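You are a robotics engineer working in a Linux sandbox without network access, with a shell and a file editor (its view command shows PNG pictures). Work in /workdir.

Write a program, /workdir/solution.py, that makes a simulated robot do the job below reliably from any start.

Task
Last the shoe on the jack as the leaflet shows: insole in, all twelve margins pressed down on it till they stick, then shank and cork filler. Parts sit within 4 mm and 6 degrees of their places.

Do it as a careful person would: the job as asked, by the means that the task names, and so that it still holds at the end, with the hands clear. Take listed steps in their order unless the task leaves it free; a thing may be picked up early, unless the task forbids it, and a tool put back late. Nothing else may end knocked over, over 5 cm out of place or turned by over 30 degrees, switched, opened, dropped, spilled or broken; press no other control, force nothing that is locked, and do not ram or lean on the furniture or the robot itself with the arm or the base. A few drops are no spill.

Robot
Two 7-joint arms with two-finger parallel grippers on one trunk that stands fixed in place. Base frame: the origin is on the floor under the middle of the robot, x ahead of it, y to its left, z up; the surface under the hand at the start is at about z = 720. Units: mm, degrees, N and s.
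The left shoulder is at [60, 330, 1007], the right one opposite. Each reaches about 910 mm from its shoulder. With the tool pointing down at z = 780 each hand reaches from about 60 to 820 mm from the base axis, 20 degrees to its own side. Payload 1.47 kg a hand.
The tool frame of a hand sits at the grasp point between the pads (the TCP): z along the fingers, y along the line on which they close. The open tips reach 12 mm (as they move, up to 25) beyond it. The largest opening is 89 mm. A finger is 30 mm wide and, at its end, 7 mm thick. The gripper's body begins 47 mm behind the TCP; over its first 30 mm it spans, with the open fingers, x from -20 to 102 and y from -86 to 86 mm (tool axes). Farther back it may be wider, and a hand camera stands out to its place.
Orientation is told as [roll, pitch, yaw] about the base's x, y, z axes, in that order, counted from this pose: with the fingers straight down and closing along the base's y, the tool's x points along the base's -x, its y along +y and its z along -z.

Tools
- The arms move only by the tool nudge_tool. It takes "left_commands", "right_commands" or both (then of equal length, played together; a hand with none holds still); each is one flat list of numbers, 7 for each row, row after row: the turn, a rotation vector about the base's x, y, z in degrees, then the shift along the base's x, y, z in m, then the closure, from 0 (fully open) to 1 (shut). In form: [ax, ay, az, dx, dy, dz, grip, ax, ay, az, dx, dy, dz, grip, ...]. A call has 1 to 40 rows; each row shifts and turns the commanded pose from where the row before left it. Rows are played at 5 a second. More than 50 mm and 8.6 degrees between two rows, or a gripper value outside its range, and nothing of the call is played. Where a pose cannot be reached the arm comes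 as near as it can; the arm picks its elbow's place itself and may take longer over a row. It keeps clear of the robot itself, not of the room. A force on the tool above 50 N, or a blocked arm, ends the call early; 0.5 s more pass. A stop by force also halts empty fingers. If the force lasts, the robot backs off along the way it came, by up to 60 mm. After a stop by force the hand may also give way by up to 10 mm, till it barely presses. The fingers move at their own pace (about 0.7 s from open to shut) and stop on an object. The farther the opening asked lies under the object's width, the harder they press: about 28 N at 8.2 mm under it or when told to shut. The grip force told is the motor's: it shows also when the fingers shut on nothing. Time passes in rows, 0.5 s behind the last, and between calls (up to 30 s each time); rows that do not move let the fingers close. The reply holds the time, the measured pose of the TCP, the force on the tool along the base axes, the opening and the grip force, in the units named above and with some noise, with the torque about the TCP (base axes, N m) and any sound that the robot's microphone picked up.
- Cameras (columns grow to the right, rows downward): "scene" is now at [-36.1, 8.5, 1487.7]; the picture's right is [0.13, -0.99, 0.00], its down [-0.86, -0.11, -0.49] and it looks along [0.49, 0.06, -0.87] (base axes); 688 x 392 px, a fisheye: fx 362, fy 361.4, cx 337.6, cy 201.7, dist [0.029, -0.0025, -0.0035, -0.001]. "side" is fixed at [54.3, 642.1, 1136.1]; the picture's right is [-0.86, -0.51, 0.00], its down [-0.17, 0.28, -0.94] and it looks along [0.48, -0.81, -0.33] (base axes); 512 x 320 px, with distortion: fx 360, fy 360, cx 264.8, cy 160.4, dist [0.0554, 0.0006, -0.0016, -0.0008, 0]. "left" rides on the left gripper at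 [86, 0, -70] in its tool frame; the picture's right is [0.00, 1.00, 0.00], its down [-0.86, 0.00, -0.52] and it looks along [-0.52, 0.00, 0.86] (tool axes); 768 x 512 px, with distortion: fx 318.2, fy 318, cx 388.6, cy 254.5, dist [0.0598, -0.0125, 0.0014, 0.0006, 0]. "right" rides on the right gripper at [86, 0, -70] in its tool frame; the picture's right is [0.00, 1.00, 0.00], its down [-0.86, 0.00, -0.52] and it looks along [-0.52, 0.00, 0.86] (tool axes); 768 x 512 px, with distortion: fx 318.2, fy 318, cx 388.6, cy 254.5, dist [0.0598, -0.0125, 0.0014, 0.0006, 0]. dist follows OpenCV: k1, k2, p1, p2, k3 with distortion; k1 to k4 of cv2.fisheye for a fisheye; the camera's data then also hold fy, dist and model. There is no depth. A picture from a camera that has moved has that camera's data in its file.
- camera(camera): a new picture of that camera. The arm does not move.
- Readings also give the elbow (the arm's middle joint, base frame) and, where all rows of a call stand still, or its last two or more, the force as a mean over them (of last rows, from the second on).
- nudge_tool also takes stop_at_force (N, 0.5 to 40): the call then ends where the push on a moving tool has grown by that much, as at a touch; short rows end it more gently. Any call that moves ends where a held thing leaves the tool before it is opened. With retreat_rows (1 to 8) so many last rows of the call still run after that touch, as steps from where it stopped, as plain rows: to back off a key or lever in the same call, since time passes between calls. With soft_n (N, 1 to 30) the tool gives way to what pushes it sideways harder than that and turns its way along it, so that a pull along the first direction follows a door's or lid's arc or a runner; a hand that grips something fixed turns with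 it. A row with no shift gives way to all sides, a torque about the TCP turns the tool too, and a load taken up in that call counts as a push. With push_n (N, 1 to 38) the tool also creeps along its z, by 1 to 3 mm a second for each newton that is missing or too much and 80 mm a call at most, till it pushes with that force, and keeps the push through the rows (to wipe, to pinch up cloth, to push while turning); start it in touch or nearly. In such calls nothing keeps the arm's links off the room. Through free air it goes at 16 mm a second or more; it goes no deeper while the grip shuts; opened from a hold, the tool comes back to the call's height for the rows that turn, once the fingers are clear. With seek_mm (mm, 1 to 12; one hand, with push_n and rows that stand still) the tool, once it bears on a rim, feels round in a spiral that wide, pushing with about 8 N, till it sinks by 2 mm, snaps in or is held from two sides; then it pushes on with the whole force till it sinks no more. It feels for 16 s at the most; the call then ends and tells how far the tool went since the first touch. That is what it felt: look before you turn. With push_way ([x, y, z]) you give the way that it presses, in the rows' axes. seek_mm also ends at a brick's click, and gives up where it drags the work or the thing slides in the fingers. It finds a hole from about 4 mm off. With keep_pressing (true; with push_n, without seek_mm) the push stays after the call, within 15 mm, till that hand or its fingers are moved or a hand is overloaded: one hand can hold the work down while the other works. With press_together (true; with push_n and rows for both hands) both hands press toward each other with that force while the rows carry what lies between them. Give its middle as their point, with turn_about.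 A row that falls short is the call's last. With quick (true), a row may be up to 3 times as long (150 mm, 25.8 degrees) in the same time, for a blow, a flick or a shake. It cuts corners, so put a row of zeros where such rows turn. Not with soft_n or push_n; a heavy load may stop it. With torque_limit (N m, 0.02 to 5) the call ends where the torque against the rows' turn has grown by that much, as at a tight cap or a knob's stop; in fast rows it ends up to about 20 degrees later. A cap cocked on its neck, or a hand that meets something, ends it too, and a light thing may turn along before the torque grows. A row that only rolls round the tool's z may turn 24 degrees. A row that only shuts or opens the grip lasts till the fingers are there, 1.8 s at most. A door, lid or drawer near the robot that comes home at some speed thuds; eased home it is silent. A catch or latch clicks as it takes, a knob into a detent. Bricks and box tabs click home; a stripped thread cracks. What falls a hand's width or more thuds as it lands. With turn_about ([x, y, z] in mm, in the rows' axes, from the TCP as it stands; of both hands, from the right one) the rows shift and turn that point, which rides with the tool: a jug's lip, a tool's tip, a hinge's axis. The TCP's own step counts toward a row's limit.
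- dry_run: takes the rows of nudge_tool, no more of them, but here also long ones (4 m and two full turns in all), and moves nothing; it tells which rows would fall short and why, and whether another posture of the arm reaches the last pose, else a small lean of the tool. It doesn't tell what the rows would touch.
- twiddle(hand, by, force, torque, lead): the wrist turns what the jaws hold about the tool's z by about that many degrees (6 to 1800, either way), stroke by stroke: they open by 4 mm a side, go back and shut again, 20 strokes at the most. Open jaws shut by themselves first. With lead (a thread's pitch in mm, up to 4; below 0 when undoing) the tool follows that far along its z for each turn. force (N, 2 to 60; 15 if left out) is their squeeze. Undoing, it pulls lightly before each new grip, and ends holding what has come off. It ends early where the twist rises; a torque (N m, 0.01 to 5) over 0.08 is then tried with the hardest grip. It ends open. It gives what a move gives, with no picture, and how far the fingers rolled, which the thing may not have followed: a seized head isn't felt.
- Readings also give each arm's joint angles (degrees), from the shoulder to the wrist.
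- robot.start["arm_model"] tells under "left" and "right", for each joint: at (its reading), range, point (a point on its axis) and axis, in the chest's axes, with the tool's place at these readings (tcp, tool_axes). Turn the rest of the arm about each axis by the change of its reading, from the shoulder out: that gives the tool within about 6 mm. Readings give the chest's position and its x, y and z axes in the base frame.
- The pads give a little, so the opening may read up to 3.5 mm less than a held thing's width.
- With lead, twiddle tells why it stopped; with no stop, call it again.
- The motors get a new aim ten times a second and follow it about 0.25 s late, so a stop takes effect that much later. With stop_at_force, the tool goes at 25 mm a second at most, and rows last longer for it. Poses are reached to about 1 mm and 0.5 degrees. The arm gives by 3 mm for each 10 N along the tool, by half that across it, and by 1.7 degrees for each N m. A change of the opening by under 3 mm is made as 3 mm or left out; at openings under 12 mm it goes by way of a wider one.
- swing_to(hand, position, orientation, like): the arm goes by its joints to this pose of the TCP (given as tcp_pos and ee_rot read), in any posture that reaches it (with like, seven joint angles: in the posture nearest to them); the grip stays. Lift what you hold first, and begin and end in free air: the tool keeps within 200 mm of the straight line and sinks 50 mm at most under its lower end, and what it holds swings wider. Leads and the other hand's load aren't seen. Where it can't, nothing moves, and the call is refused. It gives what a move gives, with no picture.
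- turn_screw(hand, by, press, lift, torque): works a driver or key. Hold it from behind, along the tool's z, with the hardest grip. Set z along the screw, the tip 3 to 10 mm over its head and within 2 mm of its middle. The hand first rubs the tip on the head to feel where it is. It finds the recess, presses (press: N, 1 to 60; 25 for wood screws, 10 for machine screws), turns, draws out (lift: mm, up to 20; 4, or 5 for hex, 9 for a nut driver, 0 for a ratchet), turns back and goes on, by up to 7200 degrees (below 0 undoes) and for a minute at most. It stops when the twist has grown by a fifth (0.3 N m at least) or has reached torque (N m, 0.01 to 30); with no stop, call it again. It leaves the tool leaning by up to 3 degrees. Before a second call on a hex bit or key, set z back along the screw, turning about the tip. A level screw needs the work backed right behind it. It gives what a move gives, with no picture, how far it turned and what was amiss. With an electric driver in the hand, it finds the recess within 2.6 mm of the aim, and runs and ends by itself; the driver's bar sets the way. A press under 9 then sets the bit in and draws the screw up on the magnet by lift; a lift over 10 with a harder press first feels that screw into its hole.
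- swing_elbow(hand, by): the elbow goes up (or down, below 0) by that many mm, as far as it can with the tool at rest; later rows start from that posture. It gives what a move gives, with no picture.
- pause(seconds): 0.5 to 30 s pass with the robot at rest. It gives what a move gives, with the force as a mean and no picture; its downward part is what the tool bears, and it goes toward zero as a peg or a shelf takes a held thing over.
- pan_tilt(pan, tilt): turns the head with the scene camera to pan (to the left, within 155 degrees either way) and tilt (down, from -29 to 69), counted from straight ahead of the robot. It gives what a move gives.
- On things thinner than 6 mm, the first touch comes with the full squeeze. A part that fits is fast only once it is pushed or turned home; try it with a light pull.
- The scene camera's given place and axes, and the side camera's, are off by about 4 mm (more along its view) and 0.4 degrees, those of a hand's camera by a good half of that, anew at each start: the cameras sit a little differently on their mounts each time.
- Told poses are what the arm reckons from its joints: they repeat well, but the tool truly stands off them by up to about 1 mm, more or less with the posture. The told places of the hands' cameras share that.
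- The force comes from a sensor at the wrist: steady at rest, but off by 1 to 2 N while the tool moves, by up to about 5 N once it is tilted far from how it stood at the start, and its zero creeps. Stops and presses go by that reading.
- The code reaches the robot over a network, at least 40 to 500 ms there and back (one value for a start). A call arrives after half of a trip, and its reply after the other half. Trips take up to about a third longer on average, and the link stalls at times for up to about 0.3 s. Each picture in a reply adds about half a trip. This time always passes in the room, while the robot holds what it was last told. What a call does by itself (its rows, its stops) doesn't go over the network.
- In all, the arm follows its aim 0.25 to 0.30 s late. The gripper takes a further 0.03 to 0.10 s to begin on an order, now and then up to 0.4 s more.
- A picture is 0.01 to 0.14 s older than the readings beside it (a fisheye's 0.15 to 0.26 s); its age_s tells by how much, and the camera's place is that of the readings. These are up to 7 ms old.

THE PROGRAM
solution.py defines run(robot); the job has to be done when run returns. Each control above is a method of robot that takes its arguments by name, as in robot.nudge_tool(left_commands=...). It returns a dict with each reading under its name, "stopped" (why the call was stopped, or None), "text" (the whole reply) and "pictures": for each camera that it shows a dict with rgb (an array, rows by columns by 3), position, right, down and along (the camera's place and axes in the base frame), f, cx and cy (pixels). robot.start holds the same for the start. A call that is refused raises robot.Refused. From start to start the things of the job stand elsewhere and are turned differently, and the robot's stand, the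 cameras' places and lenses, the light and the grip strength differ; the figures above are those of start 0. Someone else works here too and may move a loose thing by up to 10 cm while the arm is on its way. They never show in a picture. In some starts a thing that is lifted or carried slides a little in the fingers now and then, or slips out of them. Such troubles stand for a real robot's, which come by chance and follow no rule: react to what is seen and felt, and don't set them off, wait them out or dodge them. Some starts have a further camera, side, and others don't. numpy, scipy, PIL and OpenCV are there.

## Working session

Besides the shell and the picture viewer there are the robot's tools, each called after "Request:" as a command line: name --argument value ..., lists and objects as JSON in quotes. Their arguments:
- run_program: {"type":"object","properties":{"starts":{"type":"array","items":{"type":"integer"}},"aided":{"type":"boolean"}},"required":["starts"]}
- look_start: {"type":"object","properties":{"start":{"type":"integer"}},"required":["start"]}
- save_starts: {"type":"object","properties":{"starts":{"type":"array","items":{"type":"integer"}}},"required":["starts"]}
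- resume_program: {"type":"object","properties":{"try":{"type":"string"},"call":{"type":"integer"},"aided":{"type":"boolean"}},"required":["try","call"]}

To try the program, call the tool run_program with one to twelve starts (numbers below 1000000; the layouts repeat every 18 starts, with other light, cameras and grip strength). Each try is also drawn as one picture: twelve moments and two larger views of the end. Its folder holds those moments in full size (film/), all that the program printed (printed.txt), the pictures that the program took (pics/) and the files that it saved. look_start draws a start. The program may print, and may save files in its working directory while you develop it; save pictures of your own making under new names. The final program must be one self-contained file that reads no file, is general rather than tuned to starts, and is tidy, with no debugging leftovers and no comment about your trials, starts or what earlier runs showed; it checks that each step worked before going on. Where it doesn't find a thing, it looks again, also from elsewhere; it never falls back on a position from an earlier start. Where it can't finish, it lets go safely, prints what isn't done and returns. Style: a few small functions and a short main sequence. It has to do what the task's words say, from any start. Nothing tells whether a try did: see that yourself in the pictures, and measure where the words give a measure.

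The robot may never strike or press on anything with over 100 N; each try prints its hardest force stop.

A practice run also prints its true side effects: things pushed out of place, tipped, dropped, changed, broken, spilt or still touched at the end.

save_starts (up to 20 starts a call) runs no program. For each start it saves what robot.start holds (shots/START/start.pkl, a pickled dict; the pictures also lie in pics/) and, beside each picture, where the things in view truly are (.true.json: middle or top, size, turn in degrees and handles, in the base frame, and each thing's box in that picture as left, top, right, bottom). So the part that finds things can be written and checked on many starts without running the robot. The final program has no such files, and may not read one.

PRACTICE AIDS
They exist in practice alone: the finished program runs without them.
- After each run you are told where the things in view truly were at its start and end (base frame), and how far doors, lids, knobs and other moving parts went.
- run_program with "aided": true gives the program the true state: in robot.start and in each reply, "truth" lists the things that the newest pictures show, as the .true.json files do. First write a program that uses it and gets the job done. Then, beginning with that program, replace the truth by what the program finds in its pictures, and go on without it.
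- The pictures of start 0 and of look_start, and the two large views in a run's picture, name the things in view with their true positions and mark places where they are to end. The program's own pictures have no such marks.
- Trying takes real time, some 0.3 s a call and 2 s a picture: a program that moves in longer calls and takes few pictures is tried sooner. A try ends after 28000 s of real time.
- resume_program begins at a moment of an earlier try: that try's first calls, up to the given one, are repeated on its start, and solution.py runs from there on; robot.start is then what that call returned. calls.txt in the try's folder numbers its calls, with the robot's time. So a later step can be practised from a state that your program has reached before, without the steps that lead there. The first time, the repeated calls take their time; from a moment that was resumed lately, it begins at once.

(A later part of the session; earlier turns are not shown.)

```bash
cd /workdir; ls; wc -l src/*.py; cat dev/build.sh; cat src/a_head.py src/b_vision.py
```

```text
dev
pics
runs
shots
solution.py
src
src_v1
src_v2
src_v3
src_v4
start0
tab.py
   83 src/a_head.py
  235 src/b_vision.py
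  150 src/c_motion.py
  521 src/d_task.py
  989 total
#!/bin/bash
cd /workdir; cat src/a_head.py src/b_vision.py src/c_motion.py src/d_task.py $1 > solution.py; python3 -c "import ast;ast.parse(open('solution.py').read())"
"""Last a shoe on the jack: insole, twelve margins, shank, cork filler.

Units are mm, degrees and N. A pose is a 4 x 4 matrix in the base frame. A part's
frame lies in its top face, x toward the toe. A hand's frame lies at the TCP and is
parallel to the base frame while the fingers point down and close along y.
"""
from collections import namedtuple
from contextlib import suppress
from functools import lru_cache
from heapq import heappop, heappush
from itertools import product

import cv2
import numpy as np
from scipy.optimize import least_squares
from scipy.spatial.transform import Rotation

TABLE_TOP, JACK_BASE, REST_BOARD, REST_BATTENS, LAST_TOP, HINGE = 720, 730, 740, 750, 834, 837
SAFE_HEIGHT, TRAVEL_HEIGHT, LOOK_HEIGHT = 890, 925, 1030
OPEN, GRIP_DEPTH, REST_TRAVEL = 88.7, 12, 44
PARKED_JOINTS = [44, -51, -30, 135, -23, 91, -157]

SOLE = np.array([
    (-141, -2.5), (-138, -13.5), (-132.7, -20.6), (-125.2, -25.6), (-113.7, -29.2), (-89.8, -31.2),
    (-44.7, -29.8), (-14.8, -32.1), (-2.3, -34.4), (20.2, -39.9), (42.2, -42.9), (54.2, -43.4),
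    (73.2, -41.4), (86.7, -38.7), (105.3, -31.3), (127.8, -19.8), (136, -14.1), (141, -7.7),
    (141, 12.3), (136.2, 21), (124.7, 28.6), (109.3, 35.9), (97.8, 39.8), (85.8, 42.5),
    (72.8, 43.3), (57.8, 43), (43.3, 40.8), (20.2, 30.8), (5.2, 25.6), (-13.3, 21.7), (-28.3, 22.2),
    (-50.3, 24.5), (-73.8, 29), (-91.8, 30.1), (-113.3, 29.6), (-122.8, 27.4), (-132.3, 21.8),
    (-138.2, 13.8), (-141, 4.5)])
CORK_SHAPE = np.array([
    (-48.8, -17.1), (-47, -20.5), (-44.5, -22), (-29.7, -23.7), (-18, -23.9), (-1.2, -22.4),
    (9.5, -20.2), (28.5, -12.2), (45.8, -2.8), (48.5, 0.1), (49, 5.9), (46, 9.9), (32, 17),
    (13.3, 23.3), (0.5, 24.1), (-14.2, 23.8), (-24, 22.8), (-45.5, 13.2), (-48.7, 9.4)])
SHANK_SHAPE = np.array([(-50, -4), (-46, -8), (46, -8), (50, -4),
                        (50, 4), (46, 8), (-46, 8), (-50, 4)], float)

# colours: the ends of the part's range, as log red/green, log green/blue and log brightness
#   counted from the table's; spread: how far they stray.
# dots: (x, y, z, radius) of rivets or holes.
# grips: (x, y, yaw, width) of places where its edges run about parallel.
# handle: a further grip, by which the other hand can take it over.
# rest: the middle of its rest, counted along the part, and that rest's half width.
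# play: how far it may lie off its place, along and across, before it is slid there.
Part = namedtuple('Part', 'name outline colours spread dots thickness grips handle rest play',
                  defaults=[(), 0, (), None, None, None])
LAST = Part('last', SOLE, ((-0.2, 0.05, 0.2), (-0.28, 0.4, -0.1)), (0.07, 0.12, 0.5))
INSOLE = Part('insole', SOLE, ((0.005, 0.14, 0.05), (0.07, 0.29, -0.8)), (0.025, 0.05, 0.35),
              dots=((-72, -2.7, 1.2, 2.4), (-2, -2.7, 1.2, 2.4)), thickness=3.4,
              grips=((-26, -4.1, -3.4, 56), (-110, -0.4, -1.5, 60.5)), handle=(-68, -1.5, -3, 60),
              rest=(0, 35), play=(1.8, 1.8))
SHANK = Part('shank', SHANK_SHAPE, ((0.1, -0.13, -0.4), (0.38, 0.18, -0.75)), (0.05, 0.07, 0.45),
             dots=((-35, 0, 0, 2.75), (35, 0, 0, 2.75)), thickness=4,
             grips=((0, 0, 0, 16),), rest=(80, 25), play=(2, 2))
CORK = Part('cork filler', CORK_SHAPE, ((0.24, 0.35, -0.08), (0.39, 0.5, -1.05)), (0.05, 0.1, 0.35),
            thickness=4, grips=((-7, 0, 2.6, 47),), handle=(28, 2.5, 2, 42),
            rest=(-67, 25), play=(1.8, 1.2))

# Where the parts are laid. Folding the toe margins pushes the insole back a little.
INSOLE_ON_LAST, SHANK_ON_INSOLE, CORK_ON_LAST = (0.7, 0, 3.4), (-37, -2.7, 4), (72.8, 0.3, 7.4)

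# A level rectangle: the frame in the middle of its top, and its half length and half width.
Block = namedtuple('Block', 'frame size')

# The margins in the leaflet's order: the middle of the hinge and its heading, inward to its left.
MARGINS = (
    {'toe tip': (142.5, 3, 90), 'inner toe': (111.6, 36, 157.6), 'outer toe': (111.6, -30, 26)},
    {'inner ball': (50.5, 44, 190.4), 'outer ball': (51.6, -45, 0.6),
     'inner waist': (-19.5, 27, 184), 'outer waist': (-19.5, -36, -7.5)},
    {'inner quarter': (-83.5, 31, 175.4), 'outer quarter': (-83.8, -33, -0.6),
     'inner heel corner': (-126.5, 28, 207.3), 'outer heel corner': (-126.5, -27, -28.1),
     'heel back': (-142.8, 0, -90)})

SQUARE = np.array([(x, y, 0) for x, y in product(np.linspace(-1, 1, 13), repeat=2) if 1 in (abs(x), abs(y))])

# The corners of the shut fingertips, in the hand's frame.
FINGERTIPS = np.array([(x, y, -25) for x in (-15, 15) for y in (-7, 7)])

# The straight edges of the open right-side finger against what lies behind it, in the hand's frame.
FINGER_EDGES = np.array([
    (13.96, -44.35, 22.29, 13.98, -44.35, -8.35), (9.29, -44.35, -10.84, -10.81, -44.35, -10.9),
    (-15, -47.2, -11.27, -15, -51.27, -11.24), (-15, -52.26, -8.75, -15, -52.27, 4.58),
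    (-14, -53.91, 6.95, -14, -54.02, 26.57), (-17, -52.55, 29.46, -17, -55.13, 30.04)]).reshape(-1, 2, 3)


# ---------------------------------------------------------------- geometry

def pose(x=0., y=0., z=0., yaw=0., pitch=0., roll=0.):
    matrix = np.eye(4)
    matrix[:3, :3] = Rotation.from_euler('xyz', [roll, pitch, yaw], degrees=True).as_matrix()
    matrix[:3, 3] = x, y, z
    return matrix


def apply(frame, points):
    return np.asarray(points, float) @ frame[:3, :3].T + frame[:3, 3]


def heading(frame):
    return np.degrees(np.arctan2(frame[1, 0], frame[0, 0]))


def tilt(frame):
    return np.degrees(np.arccos(min(frame[2, 2], 1)))


def wrap(angle, period=360):
    return (angle + period / 2) % period - period / 2


def raised(frame, by):
    return pose(z=by) @ frame


def at_height(frame, z):
    return raised(frame, z - frame[2, 3])


def levelled(frame):
    return pose(*frame[:3, 3], heading(frame))


def relative(frame, base):
    return np.linalg.inv(base) @ frame


def distance(frame, other):
    """The level distance between two frames."""
    return np.linalg.norm((frame - other)[:2, 3])


def angles(frame):
    """Yaw, pitch and roll."""
    return Rotation.from_matrix(frame[:3, :3]).as_euler('xyz', degrees=True)[::-1]


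def gap(points, block):
    """How far the points stay outside the block, seen from above; below 0 if one is inside."""
    return (abs(apply(np.linalg.inv(block.frame), points)[..., :2]) - block.size).max(-1).min()


def upturned(part):
    """The part as it looks when it lies face down, with its frame in the face that is up."""
    return part._replace(outline=part.outline[::-1] * [1, -1], dots=(),
                         grips=[(x, -y, -yaw, width) for x, y, yaw, width in part.grips])


def rim(outline, count=120):
    """Evenly spaced points on an anticlockwise outline, and their outward normals."""
    ring = np.vstack([outline, outline[:1]])
    run = np.r_[0, np.cumsum(np.linalg.norm(np.diff(ring, axis=0), axis=1))]
    at = np.linspace(0, run[-1], count, endpoint=False)
    points = np.column_stack([np.interp(at, run, ring[:, 0]), np.interp(at, run, ring[:, 1]), 0 * at])
    normals = np.cross(np.roll(points, -1, 0) - np.roll(points, 1, 0), [0, 0, 1])
    return points, normals / np.linalg.norm(normals, axis=1, keepdims=True)


# ---------------------------------------------------------------- vision

class View:
    """A picture with its camera; mount corrects the camera's told place."""

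    def __init__(self, picture, mount=np.eye(4), table_colour=None):
        self.picture, self.table_colour, self.likenesses = picture, table_colour, {}
        self.frame = np.eye(4)
        self.frame[:3] = np.column_stack([picture[k] for k in ('right', 'down', 'along', 'position')])
        self.frame = self.frame @ mount
        self.rgb = cv2.GaussianBlur(np.asarray(picture['rgb'], np.float32), (0, 0), 0.8)
        log = np.log(self.rgb + 10)
        self.colours = np.dstack([log[..., 0] - log[..., 1], log[..., 1] - log[..., 2], log[..., 1]])

    def project(self, points):
        p, k = self.picture, self.picture['dist']
        local = (points - self.frame[:3, 3]) @ self.frame[:3, :3]
        x, y = (local[..., i] / np.maximum(local[..., 2], 1e-3) for i in (0, 1))
        r2 = x * x + y * y + 1e-12
        if p['model'] == 'fisheye':
            angle = np.arctan(np.sqrt(r2))
            scale = angle * np.polyval([*k[3::-1], 1], angle ** 2) / np.sqrt(r2)
            x, y = x * scale, y * scale
        else:
            r2 = np.minimum(r2, 3)
            scale = 1 + r2 * (k[0] + r2 * (k[1] + r2 * k[4]))
            x, y = (x * scale + 2 * k[2] * x * y + k[3] * (r2 + 2 * x * x),
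                    y * scale + 2 * k[3] * x * y + k[2] * (r2 + 2 * y * y))
        return np.stack([p['cx'] + p['f'] * x, p['cy'] + p['fy'] * y], -1)

    def learn_table_colour(self, shoe):
        """Take the commonest light colour where the table lies on the near side of the leaflet."""
        grid = apply(at_height(shoe, TABLE_TOP), np.mgrid[-260:120:12, -300:301:12, :1].T[0])
        colours = sample(self.colours, self.project(grid)).reshape(-1, 3)
        near = (abs(colours[:, None] - colours) < [0.02, 0.035, 0.4]).all(2)
        self.table_colour = np.median(colours[near[(near.sum(1) * np.exp(2 * colours[:, 2])).argmax()]], 0)

    def likeness(self, part):
        """How well each pixel has the part's colour, from 0 to 1."""
        if part.name not in self.likenesses:
            first, last = (self.table_colour + part.colours) / part.spread
            away, axis = self.colours / part.spread - first, last - first
            away -= np.clip(away @ axis / (axis @ axis), 0, 1)[..., None] * axis
            self.likenesses[part.name] = np.exp(-0.5 * (away ** 2).sum(2)).astype(np.float32)
        return self.likenesses[part.name]


def sample(image, pixels):
    pixels = np.clip(pixels, -9, 2000).astype(np.float32)
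    return cv2.remap(image, pixels[..., 0], pixels[..., 1], cv2.INTER_LINEAR)


def search(view, part, centre, height, radius, roll=0, cell=2.):
    """Where within radius of centre the part's outline, narrowed by the roll, best holds its colour."""
    half = int((abs(part.outline).max() + 12) / cell)
    steps = np.arange(-half - int(radius / cell), half + int(radius / cell) + 1) * cell
    x, y = np.meshgrid(centre[0] + steps, centre[1] + steps)
    top_view = sample(view.likeness(part), view.project(np.dstack([x, y, np.full_like(x, height)])))
    best = (-1, None)
    for yaw in range(-88, 92 if part is SHANK else 272, 4):
        corners = part.outline @ pose(yaw=yaw, roll=roll)[:2, :2].T / cell + half
        inside = np.zeros((2 * half + 1,) * 2, np.uint8)
        cv2.fillPoly(inside, [np.int32(corners * 16)], 1, shift=4)
        around = cv2.dilate(inside, np.ones((3, 3), np.uint8), iterations=int(9 / cell)) - inside
        template = np.float32(inside / inside.sum() - around / around.sum())
        _, score, _, (i, j) = cv2.minMaxLoc(cv2.matchTemplate(top_view, template, cv2.TM_CCORR))
        if score > best[0]:
            best = (score, pose(x[j + half, i + half], y[j + half, i + half], height, yaw))
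    return best


def find_edges(view, likeness, pixels, normals, reach):
    """Where the likeness ends along the normals, within reach of the pixels, and how surely."""
    contrast = view.rgb @ np.float32([[1, 0, 0.1], [-1, 1, 0.1], [0, -1, 0.1]])
    lines = pixels[:, None] + np.arange(-reach - 3, reach + 3.01, 0.25)[:, None] * normals[:, None]
    along = normals[:, None, ::-1] * [1, -1]
    colour, like = (sum(sample(image, lines + k * along) for k in (-1.5, 0, 1.5)) / 3
                    for image in (contrast, likeness))
    step = np.linalg.norm(colour[:, 16:-8] - colour[:, 8:-16], axis=2)
    leaves = np.clip(like[:, :-24] - like[:, 24:], 0, 1)
    rows, best = np.arange(len(pixels)), (np.sqrt(step) * np.minimum(leaves, 0.3)).argmax(1)
    visible = ((pixels > 3) & (pixels < np.array(likeness.shape[::-1]) - 4)).all(1)
    weight = visible * np.minimum(leaves[rows, best] / 0.2, 1) * np.minimum(step[rows, best] / 4, 1)
    return lines[rows, best + 12], normals, weight, visible


def fit_edges(likenesses, edges, spread, reaches):
    """Fit a model to the edges in one or more views; its parameters and the share that fits.

    edges(x, view) gives the pixels of the model's points and a normal pointing out of it at each.
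    The parameters x are expected within spread of zero; reaches are search widths in pixels.
    """
    x = np.zeros(len(spread))
    for reach in reaches:
        finds = [find_edges(view, like, *edges(x, view), reach) for view, like in likenesses.items()]
        found, normals, weight, visible = map(np.concatenate, zip(*finds))

        def misses(x):
            return ((np.vstack([edges(x, view)[0] for view in likenesses]) - found) * normals).sum(1)

        scale = max(reach / 5, 0.5)
        x = least_squares(lambda x: np.r_[weight * robust(misses(x), scale), x / spread], x,
                          x_scale=spread, max_nfev=15).x
    return x, np.mean((abs(misses(x)) < 1.5) & (weight > 0.4)) / max(visible.mean(), 0.7)


def robust(misses, scale):
    """Residuals whose squares give the Cauchy loss."""
    return np.sign(misses) * np.sqrt(np.log1p((misses / scale) ** 2))


def pixel_normals(view, points, tangents):
    pixels = view.project(points)
    along = view.project(points + 0.3 * tangents) - pixels
    along /= np.linalg.norm(along, axis=1, keepdims=True) + 1e-9
    return pixels, along[:, ::-1] * [-1, 1]


def silhouette(part, camera):
    """Points and tangents of the part's edges for a camera at that place, all in the part's frame."""
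    points, normals = rim(part.outline) if part.outline is not None else np.zeros((2, 0, 3))
    points[((camera - points) * normals).sum(1) > 0, 2] -= part.thickness / 2
    tangents = np.cross([0, 0, 1], normals)
    for *centre, radius in part.dots:
        axis = (camera - centre) / np.linalg.norm(camera - centre) if centre[2] else [0, 0, 1]
        ring = np.cross(axis, rim(np.array([(1, 0), (0, 1), (-1, 0), (0, -1)]), 12)[0])
        ring /= np.linalg.norm(ring, axis=1, keepdims=True)
        points = np.vstack([points, centre + radius * ring])
        tangents = np.vstack([tangents, np.cross(ring, axis)])
    return points, tangents


def fit_part(views, part, guess, spread, reaches=(16, 8, 4, 2)):
    """The part's pose near guess; spread is for its own x, y, z, yaw, pitch and roll."""
    shapes = {view: silhouette(part, relative(view.frame, guess)[:3, 3]) for view in views}

    def edges(x, view):
        frame, (points, tangents) = guess @ pose(*x), shapes[view]
        return pixel_normals(view, apply(frame, points), tangents @ frame[:3, :3].T)

    x, share = fit_edges({view: view.likeness(part) for view in views}, edges, np.array(spread), reaches)
    return guess @ pose(*x), share


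def fit_mount(picture, hand):
    """How a hand's camera really sits, from the outlines of its open fingers."""
    view = View(picture)
    told = view.frame
    lines = [np.linspace(a, b, int(np.linalg.norm(b - a) / 2) + 2) for a, b in FINGER_EDGES]
    points = np.vstack(lines)
    tangents = np.vstack([np.gradient(line, axis=0) for line in lines])
    points = apply(hand, np.vstack([points, points * [1, -1, 1]]))
    tangents = np.vstack([tangents, tangents * [-1, 1, -1]]) @ hand[:3, :3].T

    def edges(x, view):
        view.frame = told @ pose(*x)
        return pixel_normals(view, points, tangents)

    dark = np.clip(1 - view.rgb.mean(2) / 160, 0, 1)
    x, share = fit_edges({view: dark}, edges, np.array([2, 2, 2, .25, .25, .25]), (24, 12, 6, 3, 2))
    return pose(*x), share
```

```bash
cd /workdir; cat src/c_motion.py
```

```text
# ---------------------------------------------------------------- motion

class Unfinished(Exception):
    """A step that could not be done."""


def finger_length(opening):
    """How far the fingertips reach beyond the TCP."""
    return np.interp(opening, [0, 17, 35, 53, 71, OPEN], [25, 25.3, 24.4, 22.3, 18.4, 12])


def touching(spot, yaw, side=(1, 0), lean=0):
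    """The frame of a hand that leans to that side and has its shut fingertips on the spot."""
    axis = np.array([-side[1], side[0], 0]) / np.hypot(*side[:2])
    tool = pose(yaw=yaw)
    tool[:3, :3] = Rotation.from_rotvec(axis * lean, degrees=True).as_matrix() @ tool[:3, :3]
    corners = apply(tool, FINGERTIPS)
    return pose(*spot - np.average(corners, 0, np.exp(-corners[:, 2]))) @ tool


class Hand:
    """One arm with its gripper and camera, and the last's pose as this hand measures it."""

    def __init__(self, robot, side):
        self.robot, self.side, self.reading = robot, side, robot.start
        self.sign = 1 if side == 'left' else -1
        self.shoulder = np.array([60, 330 * self.sign])
        self.opening, self.taken_from = OPEN, None
        self.mount, self.table_colour, self.shoe = np.eye(4), None, None

    def read(self, name):
        return self.reading[f'{self.side}_{name}']

    def frame(self):
        return pose(*self.read('tcp_pos'), *self.read('ee_rot')[::-1])

    def easy_yaw(self, yaw):
        """The yaw, kept away from the end of the wrist's range."""
        return self.sign * max(self.sign * wrap(yaw), -20)

    def coordinates(self, frame):
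        """Position, yaw, pitch and roll, with the yaw within the range that the wrist can turn."""
        yaw, pitch, roll = angles(frame)
        middle = 105 * self.sign
        return np.r_[frame[:3, 3], middle + wrap(yaw - middle), pitch, roll]

    def rows(self, targets, step, turn):
        rows, here = [], self.frame()
        for target in targets:
            start, end = self.coordinates(here), self.coordinates(target)
            count = max(np.linalg.norm((end - start)[:3]) / step, abs(end - start)[3:].sum() / turn, 1)
            for point in np.linspace(start, end, int(np.ceil(count)) + 1)[1:]:
                there = pose(*point)
                rotation = Rotation.from_matrix(there[:3, :3] @ here[:3, :3].T).as_rotvec(degrees=True)
                rows.append([*rotation, *(there - here)[:3, 3] / 1000])
                here = there
        return rows

    def commands(self, rows):
        closure = 1 - self.opening / OPEN
        return {f'{self.side}_commands': [float(value) for row in rows for value in (*row, closure)]}

    def reaches(self, *targets):
        return 'every row is in reach' in self.robot.dry_run(**self.commands(self.rows(targets, 2000, 100)))

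    def move(self, *targets, step=45, rest=0, **options):
        """Go through the targets by step mm a row, then stand for rest rows; False if cut short."""
        rows = self.rows(targets, step, 8) + [[0] * 6] * rest
        for first in range(0, len(rows), 40):
            self.reading = self.robot.nudge_tool(**self.commands(rows[first:first + 40]), **options)
            if self.reading['stopped'] or any('out of reach' in key for key in self.reading):
                return False
        return True

    def travel(self, target, step=45):
        """Go up, across above the shoe, and down to the target; False if cut short."""
        up, over = (at_height(frame, max(frame[2, 3], TRAVEL_HEIGHT)) for frame in (self.frame(), target))
        if self.move(up, over, target, step=step):
            return True
        out_of_reach = not self.reading['stopped'] and self.frame()[2, 3] > SAFE_HEIGHT
        return out_of_reach and self.move(over, target, step=step)

    def rise(self, step=25):
        self.move(at_height(self.frame(), TRAVEL_HEIGHT), step=step)

    def feel(self, target, step=4, force=4):
        """Go slowly to the target; False if something is touched on the way."""
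        return self.move(target, step=step, stop_at_force=force)

    def press(self, force):
        self.move(rest=10, push_n=force, push_way=[0, 0, -1])

    def drag(self, target, force, step):
        """Go to the target while pressing down with that force; stop where something is in the way."""
        self.move(target, step=step, rest=2, push_n=force, push_way=[0, 0, -1], stop_at_force=14)

    def grip(self, opening):
        self.opening = min(max(opening, 0), OPEN)
        self.move(rest=2)

    def holds(self):
        return 2.5 < self.read('gripper_width') - self.opening < 13

    def let_go(self):
        self.grip(self.opening + 15)
        self.taken_from = None
        self.rise(step=15)

    def put_back(self):
        """Set a held part down where it was taken from."""
        if self.taken_from is not None and self.holds() and self.travel(raised(self.taken_from, 40), 25):
            self.feel(self.taken_from, step=3, force=3)
            self.let_go()

    def park(self):
        """Go to the hand's own side of the bench, the elbow outward; False if it does not get there."""
        home = [330, 350 * self.sign, 1060]
        if np.allclose(self.read('joint angles'), PARKED_JOINTS, atol=5):
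            return True
        if not (self.travel(pose(*home)) or self.travel(pose(*home))):
            return False
        with suppress(self.robot.Refused):
            self.reading = self.robot.swing_to(hand=self.side, position=home, orientation=[0, 0, 0],
                                               like=PARKED_JOINTS)
        return True

    def view(self):
        return View(self.robot.camera(camera=self.side)['pictures'][self.side], self.mount, self.table_colour)

    def look_from(self, spot, height, yaw=0):
        """A view with the TCP at that height and the camera as near above the spot as it gets."""
        wanted = pose(*spot[:2], height, self.easy_yaw(yaw)) @ pose(x=86)
        back = self.shoulder - wanted[:2, 3]
        frames = [pose(*back * by / np.linalg.norm(back)) @ wanted for by in range(0, 200, 25)]
        self.opening = OPEN
        self.travel(next(filter(self.reaches, frames), wanted))
        return self.view()

    def calibrate(self, shoe):
        """Learn the camera's mount and the table's colour from a picture beside the shoe."""
        for along in (-60, 0, -120):
            view = self.look_from(apply(shoe, [along, 110 * self.sign, 0]), LOOK_HEIGHT)
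            mount, share = fit_mount(view.picture, self.frame())
            if share > 0.6:
                view.learn_table_colour(shoe)
                self.mount, self.table_colour = mount, view.table_colour
                return
        raise Unfinished(f'the {self.side} camera does not show its fingers')
```

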